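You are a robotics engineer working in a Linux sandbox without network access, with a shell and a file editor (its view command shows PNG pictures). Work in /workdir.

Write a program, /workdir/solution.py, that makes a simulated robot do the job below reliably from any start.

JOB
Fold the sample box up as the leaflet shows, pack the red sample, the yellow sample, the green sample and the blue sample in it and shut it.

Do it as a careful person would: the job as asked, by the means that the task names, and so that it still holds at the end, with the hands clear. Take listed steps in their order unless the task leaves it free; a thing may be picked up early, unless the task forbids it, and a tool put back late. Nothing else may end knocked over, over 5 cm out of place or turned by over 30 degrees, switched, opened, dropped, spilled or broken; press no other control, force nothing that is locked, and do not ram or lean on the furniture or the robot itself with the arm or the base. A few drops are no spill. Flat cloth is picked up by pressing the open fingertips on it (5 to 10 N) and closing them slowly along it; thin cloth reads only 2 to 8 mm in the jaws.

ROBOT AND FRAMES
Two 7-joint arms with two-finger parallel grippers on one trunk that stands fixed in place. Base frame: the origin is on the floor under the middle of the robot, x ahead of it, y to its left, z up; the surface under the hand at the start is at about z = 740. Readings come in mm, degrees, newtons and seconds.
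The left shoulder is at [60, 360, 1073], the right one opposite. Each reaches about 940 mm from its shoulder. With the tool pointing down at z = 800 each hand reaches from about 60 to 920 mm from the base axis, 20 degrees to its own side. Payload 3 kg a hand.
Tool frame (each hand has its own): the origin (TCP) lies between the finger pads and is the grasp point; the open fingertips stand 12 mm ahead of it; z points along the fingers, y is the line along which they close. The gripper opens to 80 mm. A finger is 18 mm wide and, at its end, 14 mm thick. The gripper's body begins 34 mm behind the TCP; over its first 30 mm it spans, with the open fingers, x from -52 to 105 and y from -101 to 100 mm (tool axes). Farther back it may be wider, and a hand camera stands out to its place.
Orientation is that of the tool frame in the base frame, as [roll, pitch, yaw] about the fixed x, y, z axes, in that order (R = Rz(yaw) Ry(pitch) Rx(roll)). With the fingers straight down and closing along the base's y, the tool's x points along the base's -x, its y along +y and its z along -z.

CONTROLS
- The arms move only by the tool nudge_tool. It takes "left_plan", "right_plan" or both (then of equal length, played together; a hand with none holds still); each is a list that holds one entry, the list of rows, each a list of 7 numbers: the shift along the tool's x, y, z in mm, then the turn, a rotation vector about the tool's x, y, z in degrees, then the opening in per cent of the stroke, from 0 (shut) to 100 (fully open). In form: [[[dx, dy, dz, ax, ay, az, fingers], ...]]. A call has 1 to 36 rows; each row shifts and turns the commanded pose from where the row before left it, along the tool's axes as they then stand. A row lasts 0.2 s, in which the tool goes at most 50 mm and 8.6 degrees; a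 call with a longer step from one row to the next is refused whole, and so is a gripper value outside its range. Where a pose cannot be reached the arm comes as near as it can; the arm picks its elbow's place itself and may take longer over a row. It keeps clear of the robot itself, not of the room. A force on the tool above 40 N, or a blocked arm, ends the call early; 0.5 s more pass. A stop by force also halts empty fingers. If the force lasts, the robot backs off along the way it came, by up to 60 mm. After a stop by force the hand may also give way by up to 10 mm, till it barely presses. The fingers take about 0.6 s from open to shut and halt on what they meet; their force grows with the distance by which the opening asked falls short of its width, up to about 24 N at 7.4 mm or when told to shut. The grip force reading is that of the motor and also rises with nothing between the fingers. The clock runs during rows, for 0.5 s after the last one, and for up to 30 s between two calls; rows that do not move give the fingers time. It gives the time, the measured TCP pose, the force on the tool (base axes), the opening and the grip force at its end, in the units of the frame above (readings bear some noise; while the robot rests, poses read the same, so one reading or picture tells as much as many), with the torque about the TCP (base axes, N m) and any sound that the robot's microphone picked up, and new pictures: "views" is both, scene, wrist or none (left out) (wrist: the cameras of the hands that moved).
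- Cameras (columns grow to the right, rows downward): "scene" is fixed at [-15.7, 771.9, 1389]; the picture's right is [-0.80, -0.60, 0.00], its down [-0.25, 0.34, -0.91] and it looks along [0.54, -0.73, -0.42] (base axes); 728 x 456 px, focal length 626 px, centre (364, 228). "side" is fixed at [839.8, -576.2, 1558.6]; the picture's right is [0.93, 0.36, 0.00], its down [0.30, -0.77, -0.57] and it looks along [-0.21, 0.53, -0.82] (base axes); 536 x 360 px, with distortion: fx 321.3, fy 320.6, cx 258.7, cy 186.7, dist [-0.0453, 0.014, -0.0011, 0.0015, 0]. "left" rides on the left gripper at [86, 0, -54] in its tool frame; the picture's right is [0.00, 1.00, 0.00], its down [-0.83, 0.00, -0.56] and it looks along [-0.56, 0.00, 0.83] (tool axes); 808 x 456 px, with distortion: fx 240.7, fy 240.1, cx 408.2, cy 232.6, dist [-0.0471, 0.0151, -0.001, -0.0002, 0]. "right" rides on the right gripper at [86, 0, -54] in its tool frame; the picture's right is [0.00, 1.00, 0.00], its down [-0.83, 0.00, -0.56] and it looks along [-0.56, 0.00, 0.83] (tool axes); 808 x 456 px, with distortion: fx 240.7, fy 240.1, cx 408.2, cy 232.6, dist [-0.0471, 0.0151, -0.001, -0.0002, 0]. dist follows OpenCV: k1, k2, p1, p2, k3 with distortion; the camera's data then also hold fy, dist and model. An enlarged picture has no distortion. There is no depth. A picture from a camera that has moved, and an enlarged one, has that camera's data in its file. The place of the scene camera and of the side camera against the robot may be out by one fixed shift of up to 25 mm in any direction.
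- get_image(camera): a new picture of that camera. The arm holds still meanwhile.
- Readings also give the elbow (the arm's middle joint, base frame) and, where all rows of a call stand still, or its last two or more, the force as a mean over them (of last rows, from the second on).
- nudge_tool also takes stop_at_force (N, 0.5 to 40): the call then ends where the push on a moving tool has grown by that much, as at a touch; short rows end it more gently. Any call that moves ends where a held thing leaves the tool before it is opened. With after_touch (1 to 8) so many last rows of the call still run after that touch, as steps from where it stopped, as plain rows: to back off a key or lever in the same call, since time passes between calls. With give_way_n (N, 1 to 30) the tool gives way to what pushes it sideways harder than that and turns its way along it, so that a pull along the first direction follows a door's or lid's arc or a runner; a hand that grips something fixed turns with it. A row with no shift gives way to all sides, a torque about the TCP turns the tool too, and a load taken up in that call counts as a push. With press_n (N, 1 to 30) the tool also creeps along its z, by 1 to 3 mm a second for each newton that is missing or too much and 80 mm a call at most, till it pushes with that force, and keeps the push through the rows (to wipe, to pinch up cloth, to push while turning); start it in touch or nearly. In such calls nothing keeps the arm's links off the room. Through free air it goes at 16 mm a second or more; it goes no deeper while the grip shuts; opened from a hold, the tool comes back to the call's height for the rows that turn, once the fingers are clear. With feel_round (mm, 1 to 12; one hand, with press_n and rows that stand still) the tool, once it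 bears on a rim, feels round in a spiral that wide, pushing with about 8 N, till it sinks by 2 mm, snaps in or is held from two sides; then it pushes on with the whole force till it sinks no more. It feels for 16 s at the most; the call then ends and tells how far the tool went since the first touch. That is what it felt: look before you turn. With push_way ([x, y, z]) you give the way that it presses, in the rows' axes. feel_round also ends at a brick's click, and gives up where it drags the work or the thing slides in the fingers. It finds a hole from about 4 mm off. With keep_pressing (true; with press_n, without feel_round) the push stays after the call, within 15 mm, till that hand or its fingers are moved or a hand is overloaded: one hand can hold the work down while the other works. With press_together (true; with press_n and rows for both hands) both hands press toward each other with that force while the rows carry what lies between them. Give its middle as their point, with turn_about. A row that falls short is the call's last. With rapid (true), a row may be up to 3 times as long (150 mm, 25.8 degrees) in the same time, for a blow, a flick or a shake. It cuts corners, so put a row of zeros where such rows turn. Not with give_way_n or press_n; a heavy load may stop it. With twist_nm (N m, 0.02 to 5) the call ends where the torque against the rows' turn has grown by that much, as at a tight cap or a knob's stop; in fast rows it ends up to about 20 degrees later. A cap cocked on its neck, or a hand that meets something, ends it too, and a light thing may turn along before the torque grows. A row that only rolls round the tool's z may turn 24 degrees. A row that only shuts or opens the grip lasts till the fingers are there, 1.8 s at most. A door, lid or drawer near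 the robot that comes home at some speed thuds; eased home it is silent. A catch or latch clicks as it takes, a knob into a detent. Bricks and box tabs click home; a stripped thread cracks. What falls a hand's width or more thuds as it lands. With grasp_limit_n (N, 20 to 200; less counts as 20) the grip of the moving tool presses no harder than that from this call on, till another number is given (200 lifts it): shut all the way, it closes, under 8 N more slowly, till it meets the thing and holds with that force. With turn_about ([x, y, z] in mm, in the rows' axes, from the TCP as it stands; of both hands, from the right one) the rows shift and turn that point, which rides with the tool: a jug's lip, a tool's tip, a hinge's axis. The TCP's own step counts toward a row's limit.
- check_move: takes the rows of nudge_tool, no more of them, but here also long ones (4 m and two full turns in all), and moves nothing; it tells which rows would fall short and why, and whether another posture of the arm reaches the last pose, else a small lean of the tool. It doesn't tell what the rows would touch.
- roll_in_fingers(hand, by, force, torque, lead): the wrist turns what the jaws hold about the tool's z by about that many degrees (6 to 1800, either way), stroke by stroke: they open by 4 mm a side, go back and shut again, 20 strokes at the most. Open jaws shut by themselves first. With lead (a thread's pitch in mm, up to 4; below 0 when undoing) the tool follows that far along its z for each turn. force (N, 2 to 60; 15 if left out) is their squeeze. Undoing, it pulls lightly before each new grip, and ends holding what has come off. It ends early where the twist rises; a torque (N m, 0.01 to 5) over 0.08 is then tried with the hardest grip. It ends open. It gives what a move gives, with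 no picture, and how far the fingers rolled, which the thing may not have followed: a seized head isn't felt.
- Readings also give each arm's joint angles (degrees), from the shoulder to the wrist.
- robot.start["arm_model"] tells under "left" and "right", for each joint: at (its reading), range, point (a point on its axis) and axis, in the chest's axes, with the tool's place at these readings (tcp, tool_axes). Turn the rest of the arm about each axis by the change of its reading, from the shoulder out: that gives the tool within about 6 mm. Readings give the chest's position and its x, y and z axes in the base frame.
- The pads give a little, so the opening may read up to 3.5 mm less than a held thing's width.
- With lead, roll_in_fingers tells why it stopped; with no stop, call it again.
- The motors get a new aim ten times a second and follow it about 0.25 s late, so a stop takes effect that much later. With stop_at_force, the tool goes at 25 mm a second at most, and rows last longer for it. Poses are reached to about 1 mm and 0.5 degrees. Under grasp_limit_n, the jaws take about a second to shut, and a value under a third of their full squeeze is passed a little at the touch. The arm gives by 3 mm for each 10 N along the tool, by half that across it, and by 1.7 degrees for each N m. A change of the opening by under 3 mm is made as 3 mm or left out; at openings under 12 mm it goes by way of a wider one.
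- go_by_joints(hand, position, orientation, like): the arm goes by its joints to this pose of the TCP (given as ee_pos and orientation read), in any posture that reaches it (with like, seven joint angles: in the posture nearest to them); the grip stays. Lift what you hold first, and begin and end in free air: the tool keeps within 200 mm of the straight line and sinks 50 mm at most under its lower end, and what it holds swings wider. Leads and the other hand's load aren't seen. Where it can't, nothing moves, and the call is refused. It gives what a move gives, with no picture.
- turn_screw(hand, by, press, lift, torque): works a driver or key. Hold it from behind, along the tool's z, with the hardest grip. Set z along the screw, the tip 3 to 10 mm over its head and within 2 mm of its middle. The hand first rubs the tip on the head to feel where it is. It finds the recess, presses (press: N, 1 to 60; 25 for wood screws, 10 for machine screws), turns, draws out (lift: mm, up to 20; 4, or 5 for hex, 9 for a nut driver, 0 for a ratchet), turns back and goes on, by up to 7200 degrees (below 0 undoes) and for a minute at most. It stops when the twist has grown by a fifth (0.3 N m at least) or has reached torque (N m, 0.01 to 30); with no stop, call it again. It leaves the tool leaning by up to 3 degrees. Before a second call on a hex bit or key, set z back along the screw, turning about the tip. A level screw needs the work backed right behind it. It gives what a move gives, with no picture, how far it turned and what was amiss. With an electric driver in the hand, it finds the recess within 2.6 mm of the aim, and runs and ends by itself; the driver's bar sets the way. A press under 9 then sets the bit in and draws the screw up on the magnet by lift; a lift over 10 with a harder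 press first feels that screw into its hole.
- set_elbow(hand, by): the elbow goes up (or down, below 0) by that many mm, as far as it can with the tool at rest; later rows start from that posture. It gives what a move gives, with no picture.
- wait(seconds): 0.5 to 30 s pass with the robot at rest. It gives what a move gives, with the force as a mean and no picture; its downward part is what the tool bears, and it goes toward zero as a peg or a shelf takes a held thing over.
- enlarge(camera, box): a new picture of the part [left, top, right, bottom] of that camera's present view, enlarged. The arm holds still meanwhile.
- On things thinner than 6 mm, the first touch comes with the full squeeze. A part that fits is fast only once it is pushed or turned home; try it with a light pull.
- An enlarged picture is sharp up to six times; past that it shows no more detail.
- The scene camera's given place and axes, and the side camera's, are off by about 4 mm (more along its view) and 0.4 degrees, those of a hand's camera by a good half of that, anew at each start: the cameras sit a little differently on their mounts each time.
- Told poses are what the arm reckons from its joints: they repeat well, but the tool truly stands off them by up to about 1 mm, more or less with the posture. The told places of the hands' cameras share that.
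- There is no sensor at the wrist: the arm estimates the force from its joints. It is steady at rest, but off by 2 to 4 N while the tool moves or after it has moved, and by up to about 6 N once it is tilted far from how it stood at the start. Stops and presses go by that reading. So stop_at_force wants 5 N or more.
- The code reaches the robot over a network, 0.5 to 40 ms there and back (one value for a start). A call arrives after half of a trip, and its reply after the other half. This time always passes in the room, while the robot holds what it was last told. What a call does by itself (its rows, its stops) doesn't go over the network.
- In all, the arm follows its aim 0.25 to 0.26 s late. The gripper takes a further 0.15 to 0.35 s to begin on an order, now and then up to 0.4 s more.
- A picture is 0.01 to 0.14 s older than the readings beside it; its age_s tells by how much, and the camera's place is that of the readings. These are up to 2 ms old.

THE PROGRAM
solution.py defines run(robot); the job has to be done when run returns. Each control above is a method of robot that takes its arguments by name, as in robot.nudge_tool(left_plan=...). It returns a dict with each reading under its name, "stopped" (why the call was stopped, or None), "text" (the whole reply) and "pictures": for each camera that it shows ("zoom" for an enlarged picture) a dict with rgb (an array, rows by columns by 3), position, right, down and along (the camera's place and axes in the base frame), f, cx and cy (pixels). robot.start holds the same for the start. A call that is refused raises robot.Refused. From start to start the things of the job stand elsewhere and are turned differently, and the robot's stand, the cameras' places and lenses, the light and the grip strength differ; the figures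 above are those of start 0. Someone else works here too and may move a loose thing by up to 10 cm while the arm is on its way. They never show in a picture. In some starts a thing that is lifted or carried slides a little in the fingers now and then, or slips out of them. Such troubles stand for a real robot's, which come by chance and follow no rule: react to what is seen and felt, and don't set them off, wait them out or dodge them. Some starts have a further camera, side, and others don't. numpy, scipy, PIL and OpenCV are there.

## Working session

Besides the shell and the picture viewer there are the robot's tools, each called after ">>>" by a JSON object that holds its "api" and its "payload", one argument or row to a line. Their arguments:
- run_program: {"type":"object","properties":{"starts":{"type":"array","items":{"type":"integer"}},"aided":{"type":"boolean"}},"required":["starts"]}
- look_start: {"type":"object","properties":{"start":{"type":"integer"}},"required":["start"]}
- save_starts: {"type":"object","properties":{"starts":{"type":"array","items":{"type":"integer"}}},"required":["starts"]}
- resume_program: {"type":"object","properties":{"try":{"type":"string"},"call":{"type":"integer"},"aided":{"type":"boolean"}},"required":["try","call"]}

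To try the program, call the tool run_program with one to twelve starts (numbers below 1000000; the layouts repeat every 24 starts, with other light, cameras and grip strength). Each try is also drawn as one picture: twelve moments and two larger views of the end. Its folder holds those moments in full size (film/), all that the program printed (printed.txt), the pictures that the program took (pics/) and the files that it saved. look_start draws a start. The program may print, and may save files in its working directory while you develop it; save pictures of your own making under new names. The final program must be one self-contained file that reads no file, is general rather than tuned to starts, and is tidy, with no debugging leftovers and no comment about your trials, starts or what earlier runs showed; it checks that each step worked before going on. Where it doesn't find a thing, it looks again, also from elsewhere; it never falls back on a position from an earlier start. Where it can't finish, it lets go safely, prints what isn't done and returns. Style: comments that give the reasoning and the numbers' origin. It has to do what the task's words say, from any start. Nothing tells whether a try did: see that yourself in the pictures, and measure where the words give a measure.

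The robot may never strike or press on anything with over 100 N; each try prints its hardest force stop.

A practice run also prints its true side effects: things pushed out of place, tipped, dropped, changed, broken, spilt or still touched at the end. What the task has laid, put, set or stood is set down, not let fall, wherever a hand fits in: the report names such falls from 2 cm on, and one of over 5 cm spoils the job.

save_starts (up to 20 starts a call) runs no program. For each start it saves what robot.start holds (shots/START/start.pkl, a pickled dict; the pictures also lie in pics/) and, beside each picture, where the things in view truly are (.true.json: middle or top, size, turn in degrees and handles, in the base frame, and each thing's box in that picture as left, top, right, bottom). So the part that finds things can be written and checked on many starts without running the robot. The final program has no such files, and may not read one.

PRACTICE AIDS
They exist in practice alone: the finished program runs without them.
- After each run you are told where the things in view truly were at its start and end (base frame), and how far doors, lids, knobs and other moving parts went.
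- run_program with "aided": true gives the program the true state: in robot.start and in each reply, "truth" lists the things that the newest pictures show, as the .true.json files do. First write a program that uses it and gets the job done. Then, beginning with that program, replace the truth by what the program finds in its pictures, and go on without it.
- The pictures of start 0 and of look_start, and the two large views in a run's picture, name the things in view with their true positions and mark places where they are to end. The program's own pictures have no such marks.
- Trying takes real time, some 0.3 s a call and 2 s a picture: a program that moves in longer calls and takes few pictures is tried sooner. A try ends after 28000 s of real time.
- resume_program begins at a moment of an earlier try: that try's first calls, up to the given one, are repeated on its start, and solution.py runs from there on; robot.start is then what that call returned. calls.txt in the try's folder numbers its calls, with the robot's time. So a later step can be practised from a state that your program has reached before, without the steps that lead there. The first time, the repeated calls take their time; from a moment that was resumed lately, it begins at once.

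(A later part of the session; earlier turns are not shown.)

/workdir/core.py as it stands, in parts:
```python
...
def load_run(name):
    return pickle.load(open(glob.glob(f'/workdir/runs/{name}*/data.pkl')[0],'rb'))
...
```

View /workdir/runs/084_start54/film.png

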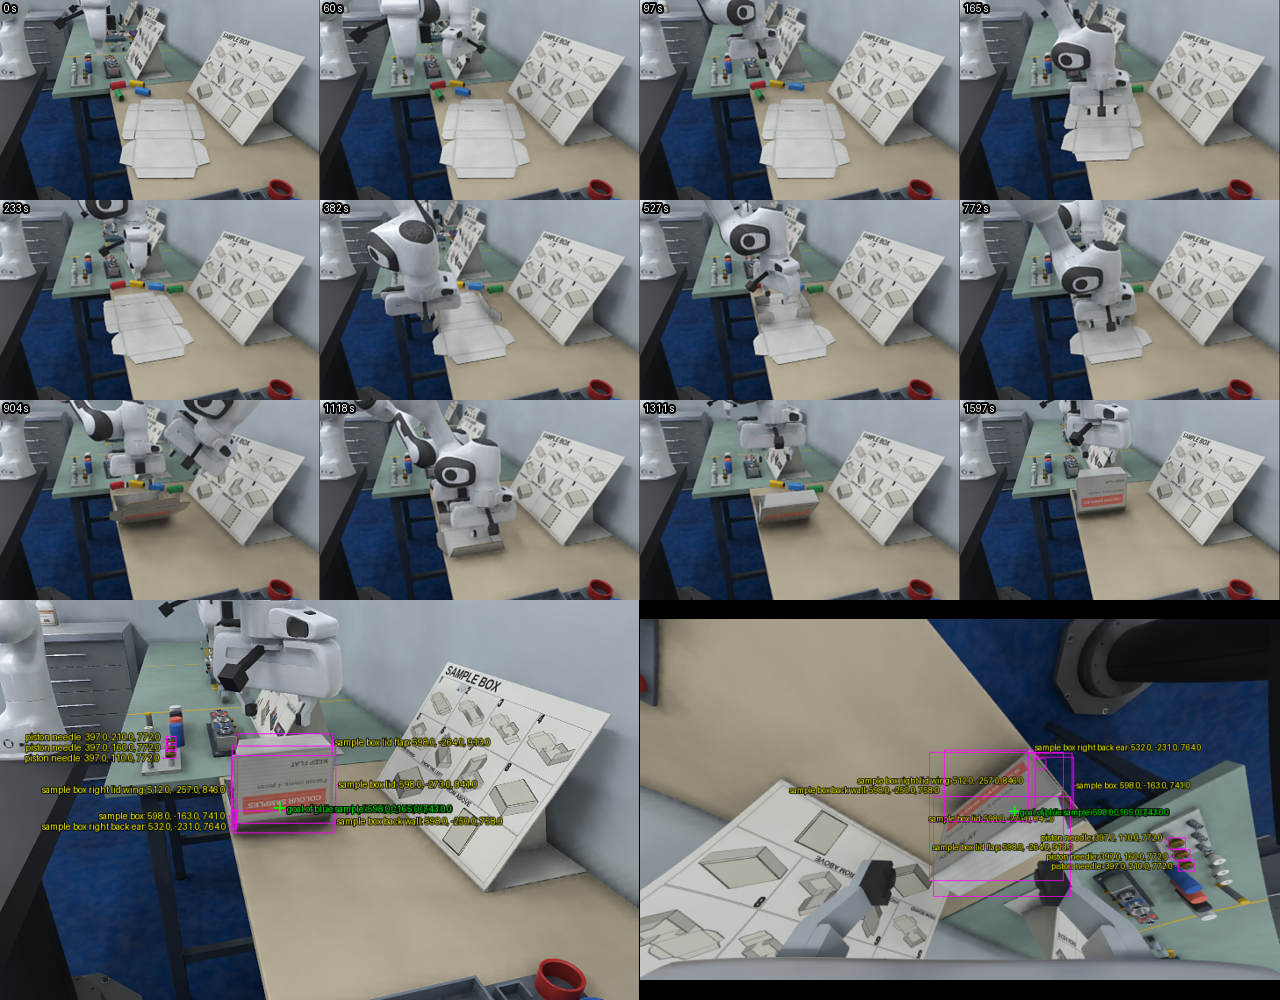

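```bash
cd /workdir && cat dev.py | head -150; python3 - <<'E'
from core import *
D=load_run('084_start54')
for n,name,r,t in D['extra']['calls']:
    if 738<=n<=758: print(n,name, t if not isinstance(t,(dict,list)) else str(t)[:400])
E
```

```text
# ======================= development wrapper (not part of the program) =======================
import pickle, base64, traceback, time, zlib
np.set_printoptions(precision=1, suppress=True, linewidth=220)
SHORT={('side',-1):'NS',('side',1):'FS',('ear',-1,1):'NFE',('ear',1,1):'FFE',('ear',-1,-1):'NBE',('ear',1,-1):'FBE','front':'FW','top':'WT','inner':'IW','back':'BW','lid':'LID','flap':'FL',('wing',-1):'NW',('wing',1):'FWG'}
TRUE={'right side':'NS','left side':'FS','right front ear':'NFE','left front ear':'FFE','right back ear':'NBE','left back ear':'FBE','front wall':'FW','wall top':'WT','inner wall':'IW','back wall':'BW','lid':'LID','lid flap':'FL','right lid wing':'NW','left lid wing':'FWG'}
class Dev:
    n=0; T={}; rig=None; looks=[]; gap=(99,); trace=False; points={}; t0=time.time(); fmax=(0,)
class Spy:
    def __init__(s,robot): s.r=robot; s.start=robot.start; s.Refused=robot.Refused; s.see(robot.start)
    def see(s,r):
        for t in r.get('truth') or []: Dev.T[t['name'].replace('sample box ','')]=dict(t,n=Dev.n)
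    def __getattr__(s,name):
        def call(**k):
            if Dev.trace and name=='nudge_tool': k['views']='wrist'
            r=getattr(s.r,name)(**k)
            Dev.n+=1
            s.see(r)
            if name=='go_by_joints': print(f'  #{Dev.n} unwind',k['hand'],np.round(Dev.rig.reading[k['hand']+'_joint angles'][:3]),'->',np.round(r[k['hand']+'_joint angles'][:3]),r['stopped'] or '')
            if name=='set_elbow' and (VERBOSE or r['stopped']): print(f'  #{Dev.n} elbow',k,np.round(Dev.rig.reading[k['hand']+'_joint angles'][:5]),'->',np.round(r[k['hand']+'_joint angles'][:5]),r['stopped'] or '')
            if 'left_joint angles' in r: Dev.extra.setdefault('calls',[]).append((Dev.n,name,{k:v for k,v in r.items() if k.startswith(('left_','right_','stopped'))},'other arm' in r['text']))
            if name=='nudge_tool':
                ex=[l for l in r['text'].split('\n') if not l.startswith(('t:','left_','right_','chest','stops so','left joints','right joints','truth','picture','hardest')) and l.strip()]
                if ex and not ('stop_at_force' in k and len(ex)==1): print(f'  #{Dev.n} TXT',[e[:170] for e in ex])
                if Dev.trace:
                    g=Dev.rig; g.reading=r; f=lambda v:','.join(f'{x:.0f}' for x in v)
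                    print(f'  #{Dev.n}',*[f"{h[0]}({f(g.at(h))}) F({f(g.force(h))}) w{g.width(h):.0f}" for h in HANDS if h+'_plan' in k],true_line(Dev.trace))
            return r
        return call
def true_line(only=None):
    if 'sample box' not in Dev.T: return ''
    b=Dev.T['sample box']
    return ' '.join(f"{v}{Dev.T[k]['now']:.0f}" for k,v in TRUE.items() if k in Dev.T and Dev.T[k]['n']==Dev.n and abs(Dev.T[k]['now'])>.5 and (only is True or not only or v in only))+f" |{b['centre'][0]:.0f},{b['centre'][1]:.0f},{b['centre'][2]-741:.0f} y{wrap(b['yaw']-180):.0f} t{b['tilt']}"
def true_state():
    if 'sample box' not in Dev.T: return None
    b=Dev.T['sample box']; inv={v:k for k,v in SHORT.items()}
    return {'x':b['centre'][0],'y':b['centre'][1],'z':740.,'yaw':wrap(b['yaw']-180),**{inv[v]:Dev.T[k]['now'] for k,v in TRUE.items() if k in Dev.T}}
def pack_view(v):
    d={k:x for k,x in v.__dict__.items() if k not in('colour','pale','hands','rgb')}; d['mount']=v.mount.copy()
    d['png']=cv2.imencode('.png',v.rgb)[1]; d['handposes']=v.handposes; return d
_View_init=View.__init__
def _vi(s,picture,mount,own,other): _View_init(s,picture,mount,own,other); s.handposes=(own,other); s.n=Dev.n
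View.__init__=_vi
_fit_box=fit_box
def fit_box(box,views,scans):
    t=time.time(); r=_fit_box(box,views,scans); T=true_state()
    Dev.looks.append(dict(n=Dev.n,prior=box.state,views=[pack_view(v) for v in views],scans=scans,fit=r and r.state,truth=T))
    e=r or box; sup=support(e,views)
    line=f"#{Dev.n} look{len(views)} {'ok' if r else 'NONE'} {sup[0]}/{sup[1]} {time.time()-t:.0f}s "
    if T:
        line+=f"d({e['x']-T['x']:.1f},{e['y']-T['y']:.1f},{e['yaw']-T['yaw']:.1f}) "+' '.join(f"{SHORT[k]}{e[k]:.0f}/{T[k]:.0f}" for k in SHORT if k in T and (k in scans or abs(e[k]-T[k])>3))
    else: line+=f"({e['x']:.1f},{e['y']:.1f},{e['yaw']:.1f}) "+' '.join(f"{SHORT[k]}{e[k]:.0f}" for k in SHORT if k in scans or abs(e[k]-box[k])>3)
    if len(views)>1 or not r or VERBOSE or np.linalg.norm(e.origin-box.origin)>4: print(line)
    return r
_BODY=[block(-22,22,-100,100,-100,-34),block(-32,32,-102,102,-100,-55),block(-52,-28,-17,17,-80,-46),block(74,112,-15,15,-80,-47),block(-48,48,-48,48,-260,-100)]
def hand_gap(a,b):
    pts=np.vstack([HAND_POINTS,finger_points(a[2])])@a[1].T+a[0]; q=(pts-b[0])@b[1]
    S=_BODY+[block(-9,9,s*b[2]/2,s*(b[2]/2+15),-34,12) for s in(-1,1)]
    return min((q@x.normals.T-x.offsets).max(1).min() for x in S)
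_paths=Rig.paths
def _p(s,routes,step,turn):
    P=_paths(s,routes,step,turn); n=len(next(iter(P.values())))
    for i in range(n):
        a,b=[(q[0]+s.offset(h),q[1],q[2]) for h in HANDS for q in [P[h][i] if h in P else s.aim[h]]]
        if np.linalg.norm(a[0]-b[0])<330:
            g=min(hand_gap(a,b),hand_gap(b,a))
            if g<Dev.gap[0]: Dev.gap=(g,Dev.n+1)
    return P
Rig.paths=_p
def stage(name):
    f=globals()[name]
    def w(*a,**k):
        job=Dev.job; tag=name+str([x for x in a[1:] if isinstance(x,(int,str,tuple))] or '')
        Dev.points[Dev.n]=(tag,job_state(job)); Dev.gap=(99,); n0=Dev.n; old=Dev.trace
        if name in TRACE: Dev.trace=TRACE[name]
        print(f'>> #{Dev.n} {tag} t={job.rig.reading["t"]:.0f} real={time.time()-Dev.t0:.0f}')
        try: return f(*a,**k)
        finally:
            Dev.trace=old
            if Dev.gap[0]<12: print('   hand gap',round(Dev.gap[0]),'at',Dev.gap[1])
    globals()[name]=w
def job_state(job):
    g=job.rig; d=dict(box=g.box.state,mount=g.mount,sink=g.sink,aim=g.aim,clicks=g.clicks)
    for k,v in job.__dict__.items():
        if k=='table' and v is not None: d[k]={a:b for a,b in v.__dict__.items() if a in('level','edge','right_end','left_end','heights')}
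        elif k=='samples': d[k]={a:b and (b.foot,b.yaw,b.slope,b.roll) for a,b in v.items()}
        elif k=='work' and v is not None: d[k]=v.state
        elif k!='rig': d[k]=v
    return zlib.compress(pickle.dumps(d))
def load_state(job,blob):
    d=pickle.loads(zlib.decompress(base64.b64decode(blob))); g=job.rig
    g.box=Box(d.pop('box')); g.mount=d.pop('mount'); g.sink=d.pop('sink'); g.aim=d.pop('aim'); g.clicks=d.pop('clicks')
    for k,v in d.items():
        if k=='table' and v is not None: job.table=Table.__new__(Table); job.table.__dict__.update(v)
        elif k=='samples': job.samples={a:b and Sample(*b) for a,b in v.items()}
        elif k=='work' and v is not None: job.work=Box(v)
        else: setattr(job,k,v)
for _n in STAGES:
    if _n in globals(): stage(_n)
_Job_init=Job.__init__
def _ji(s,robot):
    _Job_init(s,robot); Dev.job=s; Dev.rig=s.rig
    if RESUME: load_state(s,RESUME[1]); Dev.n=RESUME[0]
Job.__init__=_ji
_run=run
def run(robot):
    Dev.n=0; Dev.T={}; Dev.looks=[]; Dev.points={}; Dev.t0=time.time(); Dev.extra={}
    try: (globals().get('experiment') or _run)(Spy(robot))
    except Exception: print(traceback.format_exc()[-900:])
    finally:
        print('END',Dev.n,true_line(),f'real={time.time()-Dev.t0:.0f}')
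        pickle.dump(dict(looks=Dev.looks,points=Dev.points,extra=Dev.extra,T=Dev.T),open('data.pkl','wb'))
        print('\n'*4000)
_see=Job.see
def _s(job,name,views,near=None):
    t=time.time(); ok=_see(job,name,views,near); T=Dev.T.get(name+' sample'); s=job.samples.get(name)
    Dev.extra.setdefault('sees',[]).append(dict(n=Dev.n,name=name,views=[pack_view(v) for v in views],box=job.rig.box.state,ok=ok,fit=s and (s.foot,s.yaw),truth=T))
    if ok and (s.roll or s.slope or (T and T['tilt']>10)) and views[0].pose()[0][2]<1200 and np.linalg.norm(s.foot-views[0].pose()[0])<450: print(f'#{Dev.n} see{len(views)} {name}',s.foot+MIDDLE,f'yaw{s.yaw:.0f} slope{s.slope:.0f} roll{wrap(s.roll):.0f}',T and (T['centre'],T['yaw'],T['tilt']))
    elif len(views)==2 and near is not None and (not ok or not T or np.linalg.norm(s.foot[:2]-T['centre'][:2])<25): pass
    elif not ok: print(f'#{Dev.n} see {name} NONE')
    elif T:
        d=s.foot[:2]-T['centre'][:2]; a=wrap(s.yaw-T['yaw'],180)
        if VERBOSE or np.linalg.norm(d)>5 or abs(a)>6: print(f"#{Dev.n} see {name} d({d[0]:.1f},{d[1]:.1f},{a:.0f}) tilt{T.get('tilt')} {time.time()-t:.0f}s")
    elif VERBOSE: print(f'#{Dev.n} see {name}',s.foot,round(s.yaw))
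    return ok
Job.see=_s
_carry=carry
def carry(job,name,plan):
    h,g,o,t=plan; s=job.samples[name]
    print(f"   {h} cost{g.cost:.0f}{' E' if g.size>50 else ''} askew{g.askew} aside{g.aside} lean{np.degrees(np.arccos(-g.axes[2,2])):.0f} open{o} ({s.foot[0]:.0f},{s.foot[1]:.0f})->({t.foot[0]:.0f},{t.foot[1]:.0f},{t.yaw:.0f})")
    r=_carry(job,name,plan); T=Dev.T.get(name+' sample')
    if T: print('   off',np.array(T['centre'])-t.foot,round(wrap(T['yaw']-t.yaw,180)),'tilt',T.get('tilt'),true_line(['BW']))
    return r
_mh=Table.map_heights
def _m(s,samples):
    _mh(s,samples); Dev.extra['table']=dict(views=[pack_view(v) for v in s.views],box=Dev.rig.box.state,heights=s.heights,samples={k:(v.foot,v.yaw) for k,v in Dev.job.samples.items()})
    print(f'   edge{s.edge:.0f} ends {s.right_end:.0f} {s.left_end:.0f}')
Table.map_heights=_m
739 nudge_tool False
740 nudge_tool False
742 nudge_tool False
743 nudge_tool False
744 nudge_tool False
745 nudge_tool False
746 nudge_tool False
747 nudge_tool False
748 nudge_tool False
749 nudge_tool False
750 nudge_tool False
751 nudge_tool False
752 nudge_tool False
753 nudge_tool False
754 nudge_tool False
755 nudge_tool False
756 nudge_tool False
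757 nudge_tool False
758 nudge_tool False
```

```bash
cd /workdir && python3 - <<'E'
from core import *
D=load_run('084_start54')
for l in D['looks']:
    if l['n']>=700: print(l['n'], {str(k):round(v,1) for k,v in l['truth'].items()})
for s in D['extra']['sees']:
    if s['n']>=730 and s['truth']: print(s['n'],s['name'],s['truth']['centre'],s['truth']['yaw'],s['truth']['tilt'],s['truth']['n'], s['fit'])
for k,v in D['T'].items():
    if 'sample' in k: print(k,v['centre'],v['yaw'],v['tilt'],v['n'])
E
ls runs/084_start54/pics | tail -12
```

```text
704 {'x': 596.0, 'y': -227.0, 'z': 740.0, 'yaw': 0.0, "('side', -1)": 90.6, "('side', 1)": 90.6, "('ear', -1, 1)": 89.6, "('ear', 1, 1)": 89.6, "('ear', -1, -1)": 91.5, "('ear', 1, -1)": 89.8, 'front': 89.4, 'top': 81.2, 'inner': 97.8, 'back': 45.1, 'lid': 0.5, 'flap': 74.8, "('wing', -1)": 94.4, "('wing', 1)": 96.8}
720 {'x': 596.0, 'y': -227.0, 'z': 740.0, 'yaw': 0.0, "('side', -1)": 90.6, "('side', 1)": 90.6, "('ear', -1, 1)": 89.6, "('ear', 1, 1)": 89.6, "('ear', -1, -1)": 91.5, "('ear', 1, -1)": 89.8, 'front': 89.4, 'top': 81.2, 'inner': 97.8, 'back': 45.1, 'lid': 0.5, 'flap': 74.8, "('wing', -1)": 94.4, "('wing', 1)": 96.8}
732 {'x': 596.0, 'y': -227.0, 'z': 740.0, 'yaw': 0.0, "('side', -1)": 90.6, "('side', 1)": 90.6, "('ear', -1, 1)": 89.6, "('ear', 1, 1)": 89.6, "('ear', -1, -1)": 91.5, "('ear', 1, -1)": 89.8, 'front': 89.4, 'top': 81.2, 'inner': 97.8, 'back': 45.1, 'lid': 0.5, 'flap': 74.8, "('wing', -1)": 94.4, "('wing', 1)": 96.8}
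738 {'x': 596.0, 'y': -227.0, 'z': 740.0, 'yaw': 0.0, "('side', -1)": 90.6, "('side', 1)": 90.6, "('ear', -1, 1)": 89.6, "('ear', 1, 1)": 89.6, "('ear', -1, -1)": 91.5, "('ear', 1, -1)": 89.8, 'front': 89.4, 'top': 81.2, 'inner': 97.8, 'back': 45.1, 'lid': 0.5, 'flap': 74.8, "('wing', -1)": 94.4, "('wing', 1)": 96.8}
741 {'x': 596.0, 'y': -227.0, 'z': 740.0, 'yaw': 0.0, "('side', -1)": 90.6, "('side', 1)": 90.6, "('ear', -1, 1)": 89.6, "('ear', 1, 1)": 89.6, "('ear', -1, -1)": 91.5, "('ear', 1, -1)": 89.8, 'front': 89.4, 'top': 81.2, 'inner': 97.8, 'back': 45.1, 'lid': 0.5, 'flap': 74.8, "('wing', -1)": 94.4, "('wing', 1)": 96.8}
761 {'x': 598.0, 'y': -163.0, 'z': 740.0, 'yaw': 0.0, "('side', -1)": 90.6, "('side', 1)": 90.6, "('ear', -1, 1)": 89.6, "('ear', 1, 1)": 89.6, "('ear', -1, -1)": 91.5, "('ear', 1, -1)": 89.7, 'front': 89.4, 'top': 81.2, 'inner': 97.7, 'back': 47.5, 'lid': 35.8, 'flap': 75.0, "('wing', -1)": 94.4, "('wing', 1)": 96.8}
763 {'x': 598.0, 'y': -163.0, 'z': 740.0, 'yaw': 0.0, "('side', -1)": 90.6, "('side', 1)": 90.6, "('ear', -1, 1)": 89.6, "('ear', 1, 1)": 89.6, "('ear', -1, -1)": 91.5, "('ear', 1, -1)": 89.7, 'front': 89.4, 'top': 81.2, 'inner': 97.7, 'back': 47.5, 'lid': 35.8, 'flap': 75.0, "('wing', -1)": 94.4, "('wing', 1)": 96.8}
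765 {'x': 598.0, 'y': -163.0, 'z': 740.0, 'yaw': 0.0, "('side', -1)": 90.6, "('side', 1)": 90.6, "('ear', -1, 1)": 89.6, "('ear', 1, 1)": 89.6, "('ear', -1, -1)": 91.5, "('ear', 1, -1)": 89.7, 'front': 89.4, 'top': 81.2, 'inner': 97.7, 'back': 47.5, 'lid': 35.8, 'flap': 75.0, "('wing', -1)": 94.4, "('wing', 1)": 96.8}
732 red [642.0, -251.0, 758.0] 180.0 0 732 (array([ 639.01, -250.1 ,  742.9 ]), np.float64(0.0))
732 yellow [639.0, -207.0, 758.0] 180.0 0 732 (array([ 636.15, -206.74,  742.9 ]), np.float64(0.0))
732 green [559.0, -251.0, 758.0] -180.0 0 732 (array([ 557.38, -249.75,  742.9 ]), np.float64(-1.4))
732 blue [554.0, -207.0, 758.0] 180.0 0 732 (array([ 552.59, -205.79,  742.9 ]), np.float64(0.0))
738 red [642.0, -251.0, 758.0] 180.0 0 738 (array([ 639.15, -249.96,  742.9 ]), np.float64(-0.7))
738 yellow [639.0, -207.0, 758.0] 180.0 0 738 (array([ 636.32, -206.24,  742.9 ]), np.float64(0.7))
738 green [559.0, -251.0, 758.0] -180.0 0 738 (array([ 557.35, -249.8 ,  742.9 ]), np.float64(0.0))
738 blue [554.0, -207.0, 758.0] 180.0 0 738 (array([ 552.72, -205.89,  742.9 ]), np.float64(-0.9000000000000001))
sample box [598.0, -163.0, 741.0] -180.0 0 767
red sample [643.0, -189.0, 758.0] 179.0 0 767
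yellow sample [641.0, -143.0, 758.0] 180.0 0 767
green sample [561.0, -188.0, 758.0] -179.0 0 767
blue sample [556.0, -144.0, 758.0] -179.0 0 767
799_right.json
799_right.png
802_left.json
802_left.png
821_right.json
821_right.png
823_right.json
823_right.png
825_right.json
825_right.png
827_right.json
827_right.png
```

```bash
cd /workdir && cat src/72* && cat src/65*
```

```text
# ---------------------------------------------------------------------------
# Moving the samples
# ---------------------------------------------------------------------------

class Job:
    """All that is known of the table and the samples."""

    def __init__(self, robot):
        self.rig = Rig(robot)
        self.table = self.work = None
        self.samples = {}

    def others(self, name):
        return [sample for other, sample in self.samples.items() if other != name]

    def clearance(self, without=None):
        """The open lid may be brushed: a crease springs back from 12 degrees."""
        box = self.rig.box
        return Clearance(self.table, box.changed({"back": max(0, box["back"] - 10)}), self.others(without))

    def corners(self, name):
        """A sample's corners in the box frame."""
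        return self.rig.box.from_base(self.samples[name].faces().reshape(-1, 3))

    def is_inside(self, name):
        """Within the walls, and low enough for the lid."""
        return np.all(np.abs(self.corners(name)) < (HALF_U + 3, HALF_V, WALL))

    def is_packed(self, name):
        return self.is_inside(name) and not overstep(self.corners(name)).any()

    def box_is_empty(self):
        return not any(self.is_inside(name) for name in HUES)

    def see(self, name, views, near=None):
        """Update a sample from these views. Returns whether it was found."""
        def plausible(foot):
            """On the job's own table, short of the tray of pots at its right end."""
            return (self.table.holds(foot, -25) and foot[1] > self.table.right_end + 30
                    and (near is None or np.linalg.norm((foot - near)[:2]) < 140))

        found = find_sample(name, views, self.rig.box, self.table.level, plausible)
        if found:
            self.samples[name] = found
        return found is not None


def stand_aside(rig, hand):
    """Out of the other hand's way, wherever on the table that works."""
    side = 1 if hand == "left" else -1
    rig.rise(hand, HIGH + 50)
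    rig.hover(hand, rig.local(vec(440, side * 470, rig.box["z"] + HIGH + 50), DOWN), 0)
    rig.unwind(hand)


def search(job, name):
    """Look for a sample from above: round the box, then from place to place along the table."""
    rig, table = job.rig, job.table
    places = [(rig.box["x"] - 20, rig.box["y"] + 150, yaw) for yaw in (0, -90)]
    places += [(table.edge + x, table.left_end + y, yaw) for x, y, yaw in
               ((40, -90, 0), (40, -300, 0), (130, -200, 60), (130, -200, -60), (40, -500, 0))]
    views = []
    for x, y, yaw in places:
        hand = "right" if y < 50 else "left"
        stand_aside(rig, OTHER[hand])
        rig.hover(hand, rig.local(vec(x, y, table.level + 300), tool(yaw), 80), 300, hold=1)
        views = [rig.view(hand)] + views[:1]
        if len(views) > 1 and (job.see(name, views) or job.see(name, views[:1])):
            return
    raise Trouble(f"the {name} sample is not to be seen")


def travel_height(hand, start, end, clearance, least):
    """The lowest height at which the hand, and a sample under it, miss everything on their way."""
    count = rows_needed(hand, start, end, 15, 10)
    for height in np.arange(least, 330, 20):
        ends = [(vec(*pose[0][:2], clearance.level + height), *pose[1:]) for pose in (start, end)]
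        if all(clearance.passes(hand, *pose) for pose in between(hand, *ends, count)):
            return height
    return 330


def come_above(job, name, hand, grasp, opening):
    """Stand over a sample and see it from close by. Returns whether it still lies as planned for."""
    rig, planned = job.rig, job.samples[name]
    position, axes = grasp.before(planned)
    stand_aside(rig, OTHER[hand])
    height = travel_height(hand, rig.aim[hand], (position, axes, opening), job.clearance(), 150)
    rig.hover(hand, rig.local(position, axes, 80), height)
    views = []
    for above in (130, 65):
        rig.go(hand, rig.local(position + above * Z, axes, 80), step=25, hold=1)
        views.insert(0, rig.view(hand))
    if not (job.see(name, views, planned.foot) or job.see(name, views[:1], planned.foot)):
        rig.rise(hand, height)
        search(job, name)
        return False
    # A sample looks alike from either end; keep the end that the plan counts on.
    seen = job.samples[name]
    seen = job.samples[name] = seen.reversed() if abs(wrap(seen.yaw - planned.yaw)) > 90 else seen
    return np.linalg.norm(seen.foot - planned.foot) < 10 and seen.axes[:, 0] @ planned.axes[:, 0] > cos_sin(15)[0]


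def bring(rig, hand, pose, clearance):
    """Carry the sample to this pose of the tool and lower it till it bears. Returns whether it is down."""
    width = rig.width(hand)
    height = travel_height(hand, (*rig.aim[hand][:2], width), (*pose, width), clearance, 40)
    position, axes, _ = waypoint = rig.local(*pose)
    rig.rise(hand, height, step=10, carrying=True)
    rig.hover(hand, waypoint, height, step=25, turn=6, hold=1, carrying=True)
    if np.all(np.abs(position[:2]) < (HALF_U, HALF_V)):
        glance(rig, [hand])
    if rig.width(hand) < SAMPLE_WIDTH - 9:
        raise Slipped("the jaws are empty")
    rig.go(hand, (vec(*position[:2], min(height, position[2] + RIM + 10)), axes, None), step=10, carrying=True)
    rig.sync(hand)
    rig.go(hand, (position - 8 * Z, axes, None), step=4, stop_at_force=6, carrying=True)
    # Having slid in the fingers, it may touch a little early; on a wall or a neighbour, by 25 mm or more.
    return rig.at(hand)[2] < position[2] + 18


def carry(job, name, plan):
    """Take a sample and set it down at the plan's target, or else where it was. Returns whether it got there."""
    rig, (hand, grasp, opening, target) = job.rig, plan
    if not come_above(job, name, hand, grasp, opening):
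        return False
    sample, clearance = job.samples[name], job.clearance(name)
    position, axes, _ = waypoint = rig.local(*grasp.before(sample), opening)
    rig.go(hand, (position + 55 * Z, axes, opening), hold=3)
    if rig.go(hand, waypoint, step=5, stop_at_force=10):
        raise Trouble("the fingers do not get down round it")
    rig.grip(hand, 0)
    width = rig.width(hand)
    if not -9 < width - grasp.size < 10 + abs(grasp.askew) / 2:
        raise Trouble("it is not in the jaws")
    for place in (target, sample):
        if bring(rig, hand, grasp.held(place), clearance):
            break
    rig.grip(hand, min(80, rig.width(hand) + 8))
    rig.rise(hand, 110, step=12)
    job.samples[name] = place
    rig.grip(hand, 80)
    if not job.see(name, [rig.view(hand)], place.foot):
        search(job, name)
    return place is target


def move_sample(job, name, plan):
    """Carry a sample; if that goes wrong, find out where it is now. Returns whether it went well."""
    try:
        return carry(job, name, plan)
    except Trouble as trouble:
        print(f"moving the {name} sample: {trouble}")
    let_go(job.rig, carrier=plan[0])
    job.rig.grip(plan[0], 80)
    if not job.see(name, [job.rig.view(plan[0])]):
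        search(job, name)
    return False


def feasible(job, name, plans):
    """The first plan whose poses the arm itself says it reaches, or None."""
    rig, sample = job.rig, job.samples[name]
    for plan in plans[:8]:
        hand, grasp, opening, target = plan
        stand_aside(rig, OTHER[hand])
        route = [rig.local(position + above * Z, axes, opening)
                 for position, axes in (grasp.before(sample), grasp.held(target)) for above in (110, 0, 110)]
        if rig.reaches(hand, route):
            return plan
    return None


def clear_the_way(job):
    """Set aside the samples that lie where the blank or the fingers will come. Returns whether any did."""
    tight, busy = (busy_area(job.rig.box, job.work, margin) for margin in (8, 16))
    for tries in range(10):
        names = [name for name, sample in job.samples.items() if in_the_way(sample, tight)]
        if not names:
            return tries > 0
        for name in sorted(names, key=lambda name: -job.samples[name].foot[1]):
            plan = feasible(job, name, plan_to_park(job.samples[name], job.table, job.clearance(name), busy))
            if plan:
                move_sample(job, name, plan)
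                break
    raise Trouble("a sample stays in the way")


def follow_samples(job, views):
    """Note the samples that have moved. From over the box, a place is good to a twelfth of its distance."""
    for name, known in list(job.samples.items()):
        doubt = np.linalg.norm(known.foot - job.rig.box.origin) / 12
        if job.see(name, views, known.foot) and np.linalg.norm(job.samples[name].foot - known.foot) < doubt:
            job.samples[name] = known


def make_way(job, name):
    """For a sample that cannot go straight into the box: put it somewhere better, or else its neighbour."""
    box, foot = job.rig.box, job.samples[name].foot
    busy = np.zeros(GRID.shape[:2], bool)
    busy[cells(box.to_base(lattice(range(-115, 116, 2), range(-300, 96, 2), [0])))] = True
    distance = {other: np.linalg.norm(sample.foot - foot) for other, sample in job.samples.items()}
    for other in sorted(distance, key=distance.get):
        if distance[other] < 130 and not job.is_inside(other):
            plan = feasible(job, other, plan_to_park(job.samples[other], job.table, job.clearance(other), busy))
            if plan:
                move_sample(job, other, plan)
                return
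            busy |= np.linalg.norm(GRID - foot[:2], axis=2) < 150
    search(job, name)


def draw_in(job, name):
    """Drag a sample that lies too near a wall for the jaws away from it, by the fingertips on its back."""
    rig, corners, clearance = job.rig, job.corners(name), job.clearance(name)
    inward = -np.sign(overstep(corners))
    top = vec(*corners.mean(0)[:2], corners[:, 2].max() + TIP) + 3 * inward
    ways = [(clearance.cost(hand, rig.box.to_base(top), rig.box.axes @ tool(yaw), 0), hand, yaw)
            for hand in HANDS for yaw in range(0, 360, 90)]
    _, hand, yaw = min((way for way in ways if way[0] is not None), default=(0, "right", 90))
    stand_aside(rig, OTHER[hand])
    come_over(rig, hand, (top, tool(yaw), 0), HIGH)
    try:
        rig.descend(hand, (top + Z, tool(yaw), 0))
        rig.go(hand, STAY, hold=6, press_n=6, keep_pressing=True)
        rig.shift(hand, 8 * inward - overstep(corners), step=2, press_n=6)
    except Trouble as trouble:
        print(f"drawing the {name} sample off the wall: {trouble}")
    rig.rise(hand, 110, step=12)


def pack(job, name):
    """Put a sample into the box. One that falls in is taken again and set down, if the fingers get at it."""
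    rig, settled = job.rig, True
    for _ in range(10):
        if settled and job.is_packed(name):
            return
        place = free_place(name, rig.box, job.others(name))
        plan = feasible(job, name, plan_into_box(job.samples[name], place, job.clearance(name)))
        if plan:
            settled = move_sample(job, name, plan)
        elif job.is_packed(name):
            return
        elif job.is_inside(name):
            draw_in(job, name)
        else:
            make_way(job, name)
            continue
        follow_samples(job, inspect(rig, LEANING, HIGH))
    if not job.is_inside(name):
        raise Trouble(f"packing the {name} sample")
# ---------------------------------------------------------------------------
# Planning how a sample is taken and where it is put
# ---------------------------------------------------------------------------

# Two rows of two. The 19 mm between the rows take a finger opened by 3 mm, and the
# rows keep clear of the inner wall (v = 64) and of the back ears.
SLOTS = {"red": (40, -23), "yellow": (40, 21), "green": (-40, -23), "blue": (-40, 21)}
LAST_RESORT = 25  # a cost above that of the most awkward grasp


class Grasp:
    """A way to take a sample, given in the sample's frame.

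    The hand may lean about its closing line (pitch) or a little across it (roll), grip
    off the middle, or come askew or aside, so that the closing jaws bring the sample into line.
    """

    def __init__(self, endwise, flipped, pitch, roll, offset, askew, aside):
        yaw = 90 * endwise + 180 * flipped
        self.axes = rot(Z, yaw) @ rot(Y, pitch) @ rot(X, roll) @ DOWN
        # The walls are straight up to 20 mm; an end is solid only at the arch above them.
        self.point = vec(0, offset, 24) if endwise else vec(offset, 0, 20)
        self.endwise, self.askew, self.aside = endwise, askew, aside
        self.size = SAMPLE_LENGTH if endwise else SAMPLE_WIDTH
        self.openings = (80,) if endwise or aside else (60,) if askew else (50, 38)
        # Only a plain grip with the palm nearly level fits into the box.
        self.packs = not (endwise or roll or offset or askew or aside) and abs(pitch) <= 10
        self.cost = (abs(pitch) + abs(askew)) / 10 + (abs(roll) + abs(aside)) / 5 + abs(offset) / 20 + 6 * endwise

    def held(self, sample):
        """The tool's pose with the sample in its jaws. Upside down, its arch lies low."""
        lower = 7 * (self.endwise and abs(wrap(sample.roll)) > 135)
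        return sample.to_base(self.point - lower * Z), sample.axes @ self.axes

    def before(self, sample):
        position, axes = self.held(sample)
        axes = rot(Z, self.askew) @ axes
        return position + self.aside * axes[:, 1] * (1, 1, 0), axes

    def fits(self):
        """Whether the palm and the open fingers miss the sample itself."""
        palm = lattice([-24, 0, 24], [-12, 0, 12], [-34]) @ self.axes.T + self.point
        position, axes = self.before(Sample((0, 0, 0), 0))
        pads = lattice([-9, 0, 9], [-0.5, 0.5], [-10, 0, TIP]) * (1, self.openings[0], 1) @ axes.T + position
        return (np.all((palm[:, 2] > SAMPLE_HEIGHT + 3) | (np.abs(palm[:, 0]) > SAMPLE_LENGTH / 2 + 3))
                and np.all(np.max(np.abs(pads[:, :2]) - (SAMPLE_LENGTH / 2, SAMPLE_WIDTH / 2), 1) > 3))


def make_grasps():
    pitches, rolls = range(-40, 41, 10), [-10, 0, 10]
    ways = np.vstack([
        lattice([0], [0, 1], pitches, rolls, [-18, 0, 18], range(-40, 41, 20), [0]),
        lattice([1], [0, 1], pitches, rolls, [-6, 0, 6], [0], [0]),
        # The arm reaches furthest with the hand leaning by 45 degrees, and by a sample's very end.
        lattice([0], [0, 1], [-46, -39, -32, 32, 39, 46], [-6, 0, 6], [-30, 30], range(-60, 61, 10),
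                range(-24, 25, 12))])
    return sorted((g for g in (Grasp(*way) for way in ways) if g.fits()), key=lambda g: g.cost)


GRASPS = make_grasps()
HAND_POINTS = np.vstack([
    lattice(np.linspace(-24, 24, 5), np.linspace(-100, 100, 21), [-34]),             # palm
    lattice([-32, 32], np.linspace(-102, 102, 9), [-55, -95]),                       # body
    lattice([-52], [-17, 0, 17], [-46, -80]),                                        # its plug
    lattice([74, 97], [-15, 0, 15], [-47]), lattice([112], [-15, 0, 15], [-68]),     # camera
    [(48 * c, 48 * s, z) for c, s in map(cos_sin, range(0, 360, 45)) for z in (-120, -170, -230)]])
BALL = 62 * np.array([(c * r, s * r, z) for c, s in map(cos_sin, range(0, 360, 45))
                      for r, z in ((1, 0), (0.7, -0.7))])


def finger_points(opening):
    """The outer faces of the fingers, which flare from 18 mm above the tip."""
    profile = [(1, TIP), (7, TIP), (FINGER, TIP), (19, -14), (25, -22)]
    return np.array([(x, s * (opening / 2 + y), z) for y, z in profile for s in (-1, 1) for x in (-9, 0, 9)])


def wrist_centre(hand, position, axes):
    """From the arm model: 207 mm behind the TCP and 88 mm aside, toward the shoulder."""
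    flange = position - 207 * axes[:, 2]
    toward = SHOULDER[hand] + 200 * Z - flange
    return flange + 88 * unit(toward - axes[:, 2] * (toward @ axes[:, 2]))


def arm_points(hand, position, axes, opening):
    wrist = wrist_centre(hand, position, axes)
    forearm = wrist + 130 * unit(SHOULDER[hand] + 200 * Z - wrist)
    return np.vstack([np.vstack([HAND_POINTS, finger_points(opening)]) @ axes.T + position,
                      wrist + BALL, forearm + BALL])


def stretch(hand, position, axes):
    """How far the wrist is from the shoulder; 715 mm with the arm straight."""
    return np.linalg.norm(wrist_centre(hand, position, axes) - SHOULDER[hand])


def within_reach(hand, position, axes):
    if not 320 < stretch(hand, position, axes) < 707:
        return False
    bearing = np.degrees(np.arctan2(*(position - SHOULDER[hand])[1::-1]))
    last_joint = lean_and_yaw(hand, axes)[1] - YAW_MIDDLE[hand] - bearing + (-22 if hand == "left" else 22)
    return abs(last_joint) < 140


class Clearance:
    """Heights of all that a hand must miss, widened by a bare, a tight and a roomy margin."""

    def __init__(self, table, box, samples):
        self.level = table.level
        loose = np.zeros(GRID.shape[:2], np.float32)
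        for solid, axes, origin, _ in box.solids():
            low, high = solid.outline.min(0), solid.outline.max(0)
            points = lattice(np.arange(low[0], high[0] + 1, 3), np.arange(low[1], high[1] + 1, 3), [0])
            points = points[solid.holds(points)] @ axes.T + origin
            np.maximum.at(loose, cells(points), points[:, 2] + CARD / 2 - self.level)
        for sample in samples:
            points = sample.to_base(lattice(np.linspace(-35, 35, 25), np.linspace(-11, 11, 9), [SAMPLE_HEIGHT]))
            np.maximum.at(loose, cells(points), points[:, 2] - self.level)
        fixed = table.heights.astype(np.float32)
        self.bare, self.tight, self.roomy = (np.maximum(cv2.dilate(loose, disc(near)), cv2.dilate(fixed, disc(far)))
                                             for near, far in ((4, 0), (4, 8), (12, 24)))

    def above(self, heights, points, gap):
        return np.all(points[:, 2] - self.level > heights[cells(points)] + gap)

    def cost(self, hand, position, axes, opening):
        """0 with room and reach to spare, more if either is tight, None if the arm cannot stand there."""
        if not within_reach(hand, position, axes):
            return None
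        points = arm_points(hand, position, axes, opening)
        if not self.above(self.bare, points, 2):
            return None
        return (LAST_RESORT * (not self.above(self.tight, points, 2)) + 3 * (not self.above(self.roomy, points, 2))
                + 4 * (stretch(hand, position, axes) > 698))

    def passes(self, hand, position, axes, opening):
        """Whether the arm, and a sample that may hang in its jaws, go by with room to spare."""
        load = lattice(np.linspace(-40, 40, 9), np.linspace(-40, 40, 9), [-30]) + position
        return self.above(self.tight, np.vstack([arm_points(hand, position, axes, opening), load]), 10)


def holds_on(sample, clearance, grasps=GRASPS, enough=10):
    """The plainest ways to take a sample: (cost, hand, grasp, opening)."""
    ways = []
    for grasp in grasps:
        if len(ways) >= enough and grasp.cost > ways[enough - 1][0]:
            break
        for hand in HANDS:
            costs = [(clearance.cost(hand, *grasp.before(sample), opening), opening) for opening in grasp.openings]
            costs = [(cost + 0.5 * (opening < 50), opening) for cost, opening in costs if cost is not None]
            if costs:
                cost, opening = min(costs)
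                ways.append((cost + grasp.cost, hand, grasp, opening))
        ways.sort(key=lambda way: way[0])
    return ways[:enough]


def overstep(points):
    """How far these points of the box frame reach into the way of the wings (u) and the flap (v).

    The wings' ends come in to u = 82, the flap's to v = 56.
    """
    beyond = points - np.clip(points, (-81, -np.inf, -np.inf), (81, 54, np.inf))
    return beyond.max(0) + beyond.min(0)


def free_place(name, box, others):
    """The place in the box, nearest to a slot, where a sample and the fingers miss the others."""
    needs = np.vstack([lattice(np.linspace(-36, 36, 13), [-12, 0, 12], [0]),
                       lattice([-9, 0, 9], [-28, -20, 20, 28], [0])])

    def detour(place):
        return min(np.linalg.norm(place[:2] - slot) + 10 * (own != name) for own, slot in SLOTS.items()) + place[2]

    for u, v, yaw in sorted(lattice(range(-64, 65, 4), range(-47, 38, 4), [0, 90]), key=detour):
        place = Sample(box.to_base((u, v, CARD)), box["yaw"] + yaw)
        points = place.to_base(needs)
        inside = np.all(np.abs(box.from_base(points)[:, :2]) < (84, 60))
        if inside and not overstep(box.from_base(place.faces(1.05)).reshape(-1, 3)).any():
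            if not any(other.covers(points) for other in others):
                return place
    raise Trouble(f"no room in the box for the {name} sample")


def plan_into_box(sample, place, clearance):
    """Plans (hand, grasp, opening, target) that take a sample straight to its place."""
    plans = []
    for cost, hand, grasp, opening in holds_on(sample, clearance, [g for g in GRASPS if g.packs]):
        for target in (Sample(place.foot, place.yaw + turn, 0, sample.roll) for turn in (0, 180)):
            if cost < LAST_RESORT and within_reach(hand, *grasp.held(target)):
                turn = np.diff([lean_and_yaw(hand, grasp.held(s)[1])[1] for s in (sample, target)])[0]
                plans.append((cost + abs(turn) / 180, (hand, grasp, opening, target)))
    return [plan for _, plan in sorted(plans, key=lambda p: p[0])]


def plan_to_park(sample, table, clearance, busy):
    """Plans that set a sample down outside the busy area, best where the right hand can pack it."""
    ways = holds_on(sample, clearance)
    free = ~busy & (clearance.roomy < CARD / 2)
    upright = [grasp for grasp in GRASPS if grasp.cost == 0]
    footprint = lattice(np.linspace(-36, 36, 7), [-12, 0, 12], [0])
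    spots = []
    for x, y, yaw in lattice(np.arange(table.edge + 25, table.edge + 420, 15),
                             np.arange(table.left_end - 25, table.left_end - 420, -15), range(0, 180, 30)):
        spot = Sample((x, y, table.level), yaw)
        corners = spot.to_base(footprint)
        if ways and free[cells(corners)].all() and all(table.holds(c, 12) for c in corners[[0, 2, -3, -1]]):
            again = [cost + 4 * (hand == "left") for hand in HANDS for grasp in upright
                     for cost in [clearance.cost(hand, *grasp.held(spot), 50)] if cost is not None]
            spots.append((min(again, default=7) + np.linalg.norm(spot.foot - sample.foot) / 150, spot))
    plans = []
    for spot_cost, spot in sorted(spots, key=lambda s: s[0]):
        for cost, hand, grasp, opening in ways:
            for target in (Sample(spot.foot, spot.yaw + turn, 0, sample.roll) for turn in (0, 180)):
                room = clearance.cost(hand, *grasp.held(target), opening)
                if room is not None and room < LAST_RESORT:
                    plans.append((cost + spot_cost + room, (hand, grasp, opening, target)))
        if len(plans) > 60:
            break
    return [plan for _, plan in sorted(plans, key=lambda p: p[0])]


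def busy_area(start, work, margin=8):
    """Cells that the blank sweeps on its way to the work place, or fingers visit there."""
    blank = lattice(np.arange(-140, 141, 3), np.arange(-290, 173, 3), [0])
    blank = blank[in_blank(blank)]
    busy = np.zeros(GRID.shape[:2], bool)
    for f in np.linspace(0, 1, 12):
        busy[cells(start.changed({k: start[k] + f * (work[k] - start[k]) for k in "xy"}).to_base(blank))] = True
        busy[cells(work.changed({"yaw": f * start["yaw"]}).to_base(blank))] = True
    u, v, _ = np.moveaxis(work.from_base(np.dstack([GRID, GRID[..., 0]])), -1, 0)
    busy |= (np.abs(u) < 260) & (v < -30)    # the sides' and wings' work
    busy |= (np.abs(u) < 140) & (v < 125)    # the ears'
    busy |= (np.abs(u) < 12) & (v < 206)     # the inner wall's
    return ndimage.binary_dilation(busy, disc(margin))


def in_the_way(sample, busy):
    return busy[cells(sample.to_base(lattice(np.linspace(-36, 36, 7), [-12, 12], [0])))].any()


def choose_work_place(table, box, samples):
    """Where to fold: square to the robot, in reach of both arms and with room all round.

    The far wing is out of reach beyond x = 620. The hands stand out 260 mm past the
    middle at the front wall, the fingers 330 mm at the lid, and beyond y = -215 the left
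    arm nears its full stretch. Within that, as few samples as may be should need moving.
    """
    x = np.clip(table.edge + 70, 595, 620)
    high = min(table.left_end - 260, -150)
    low = min(high, max(table.right_end + 330, -215))

    def bother(work):
        busy = busy_area(box, work)
        return sum(in_the_way(sample, busy) for sample in samples) + abs(work["y"] + 170) / 200

    return min((box.changed({"x": x, "y": y, "yaw": 0.0}) for y in np.linspace(low, high, 5)), key=bother)
```

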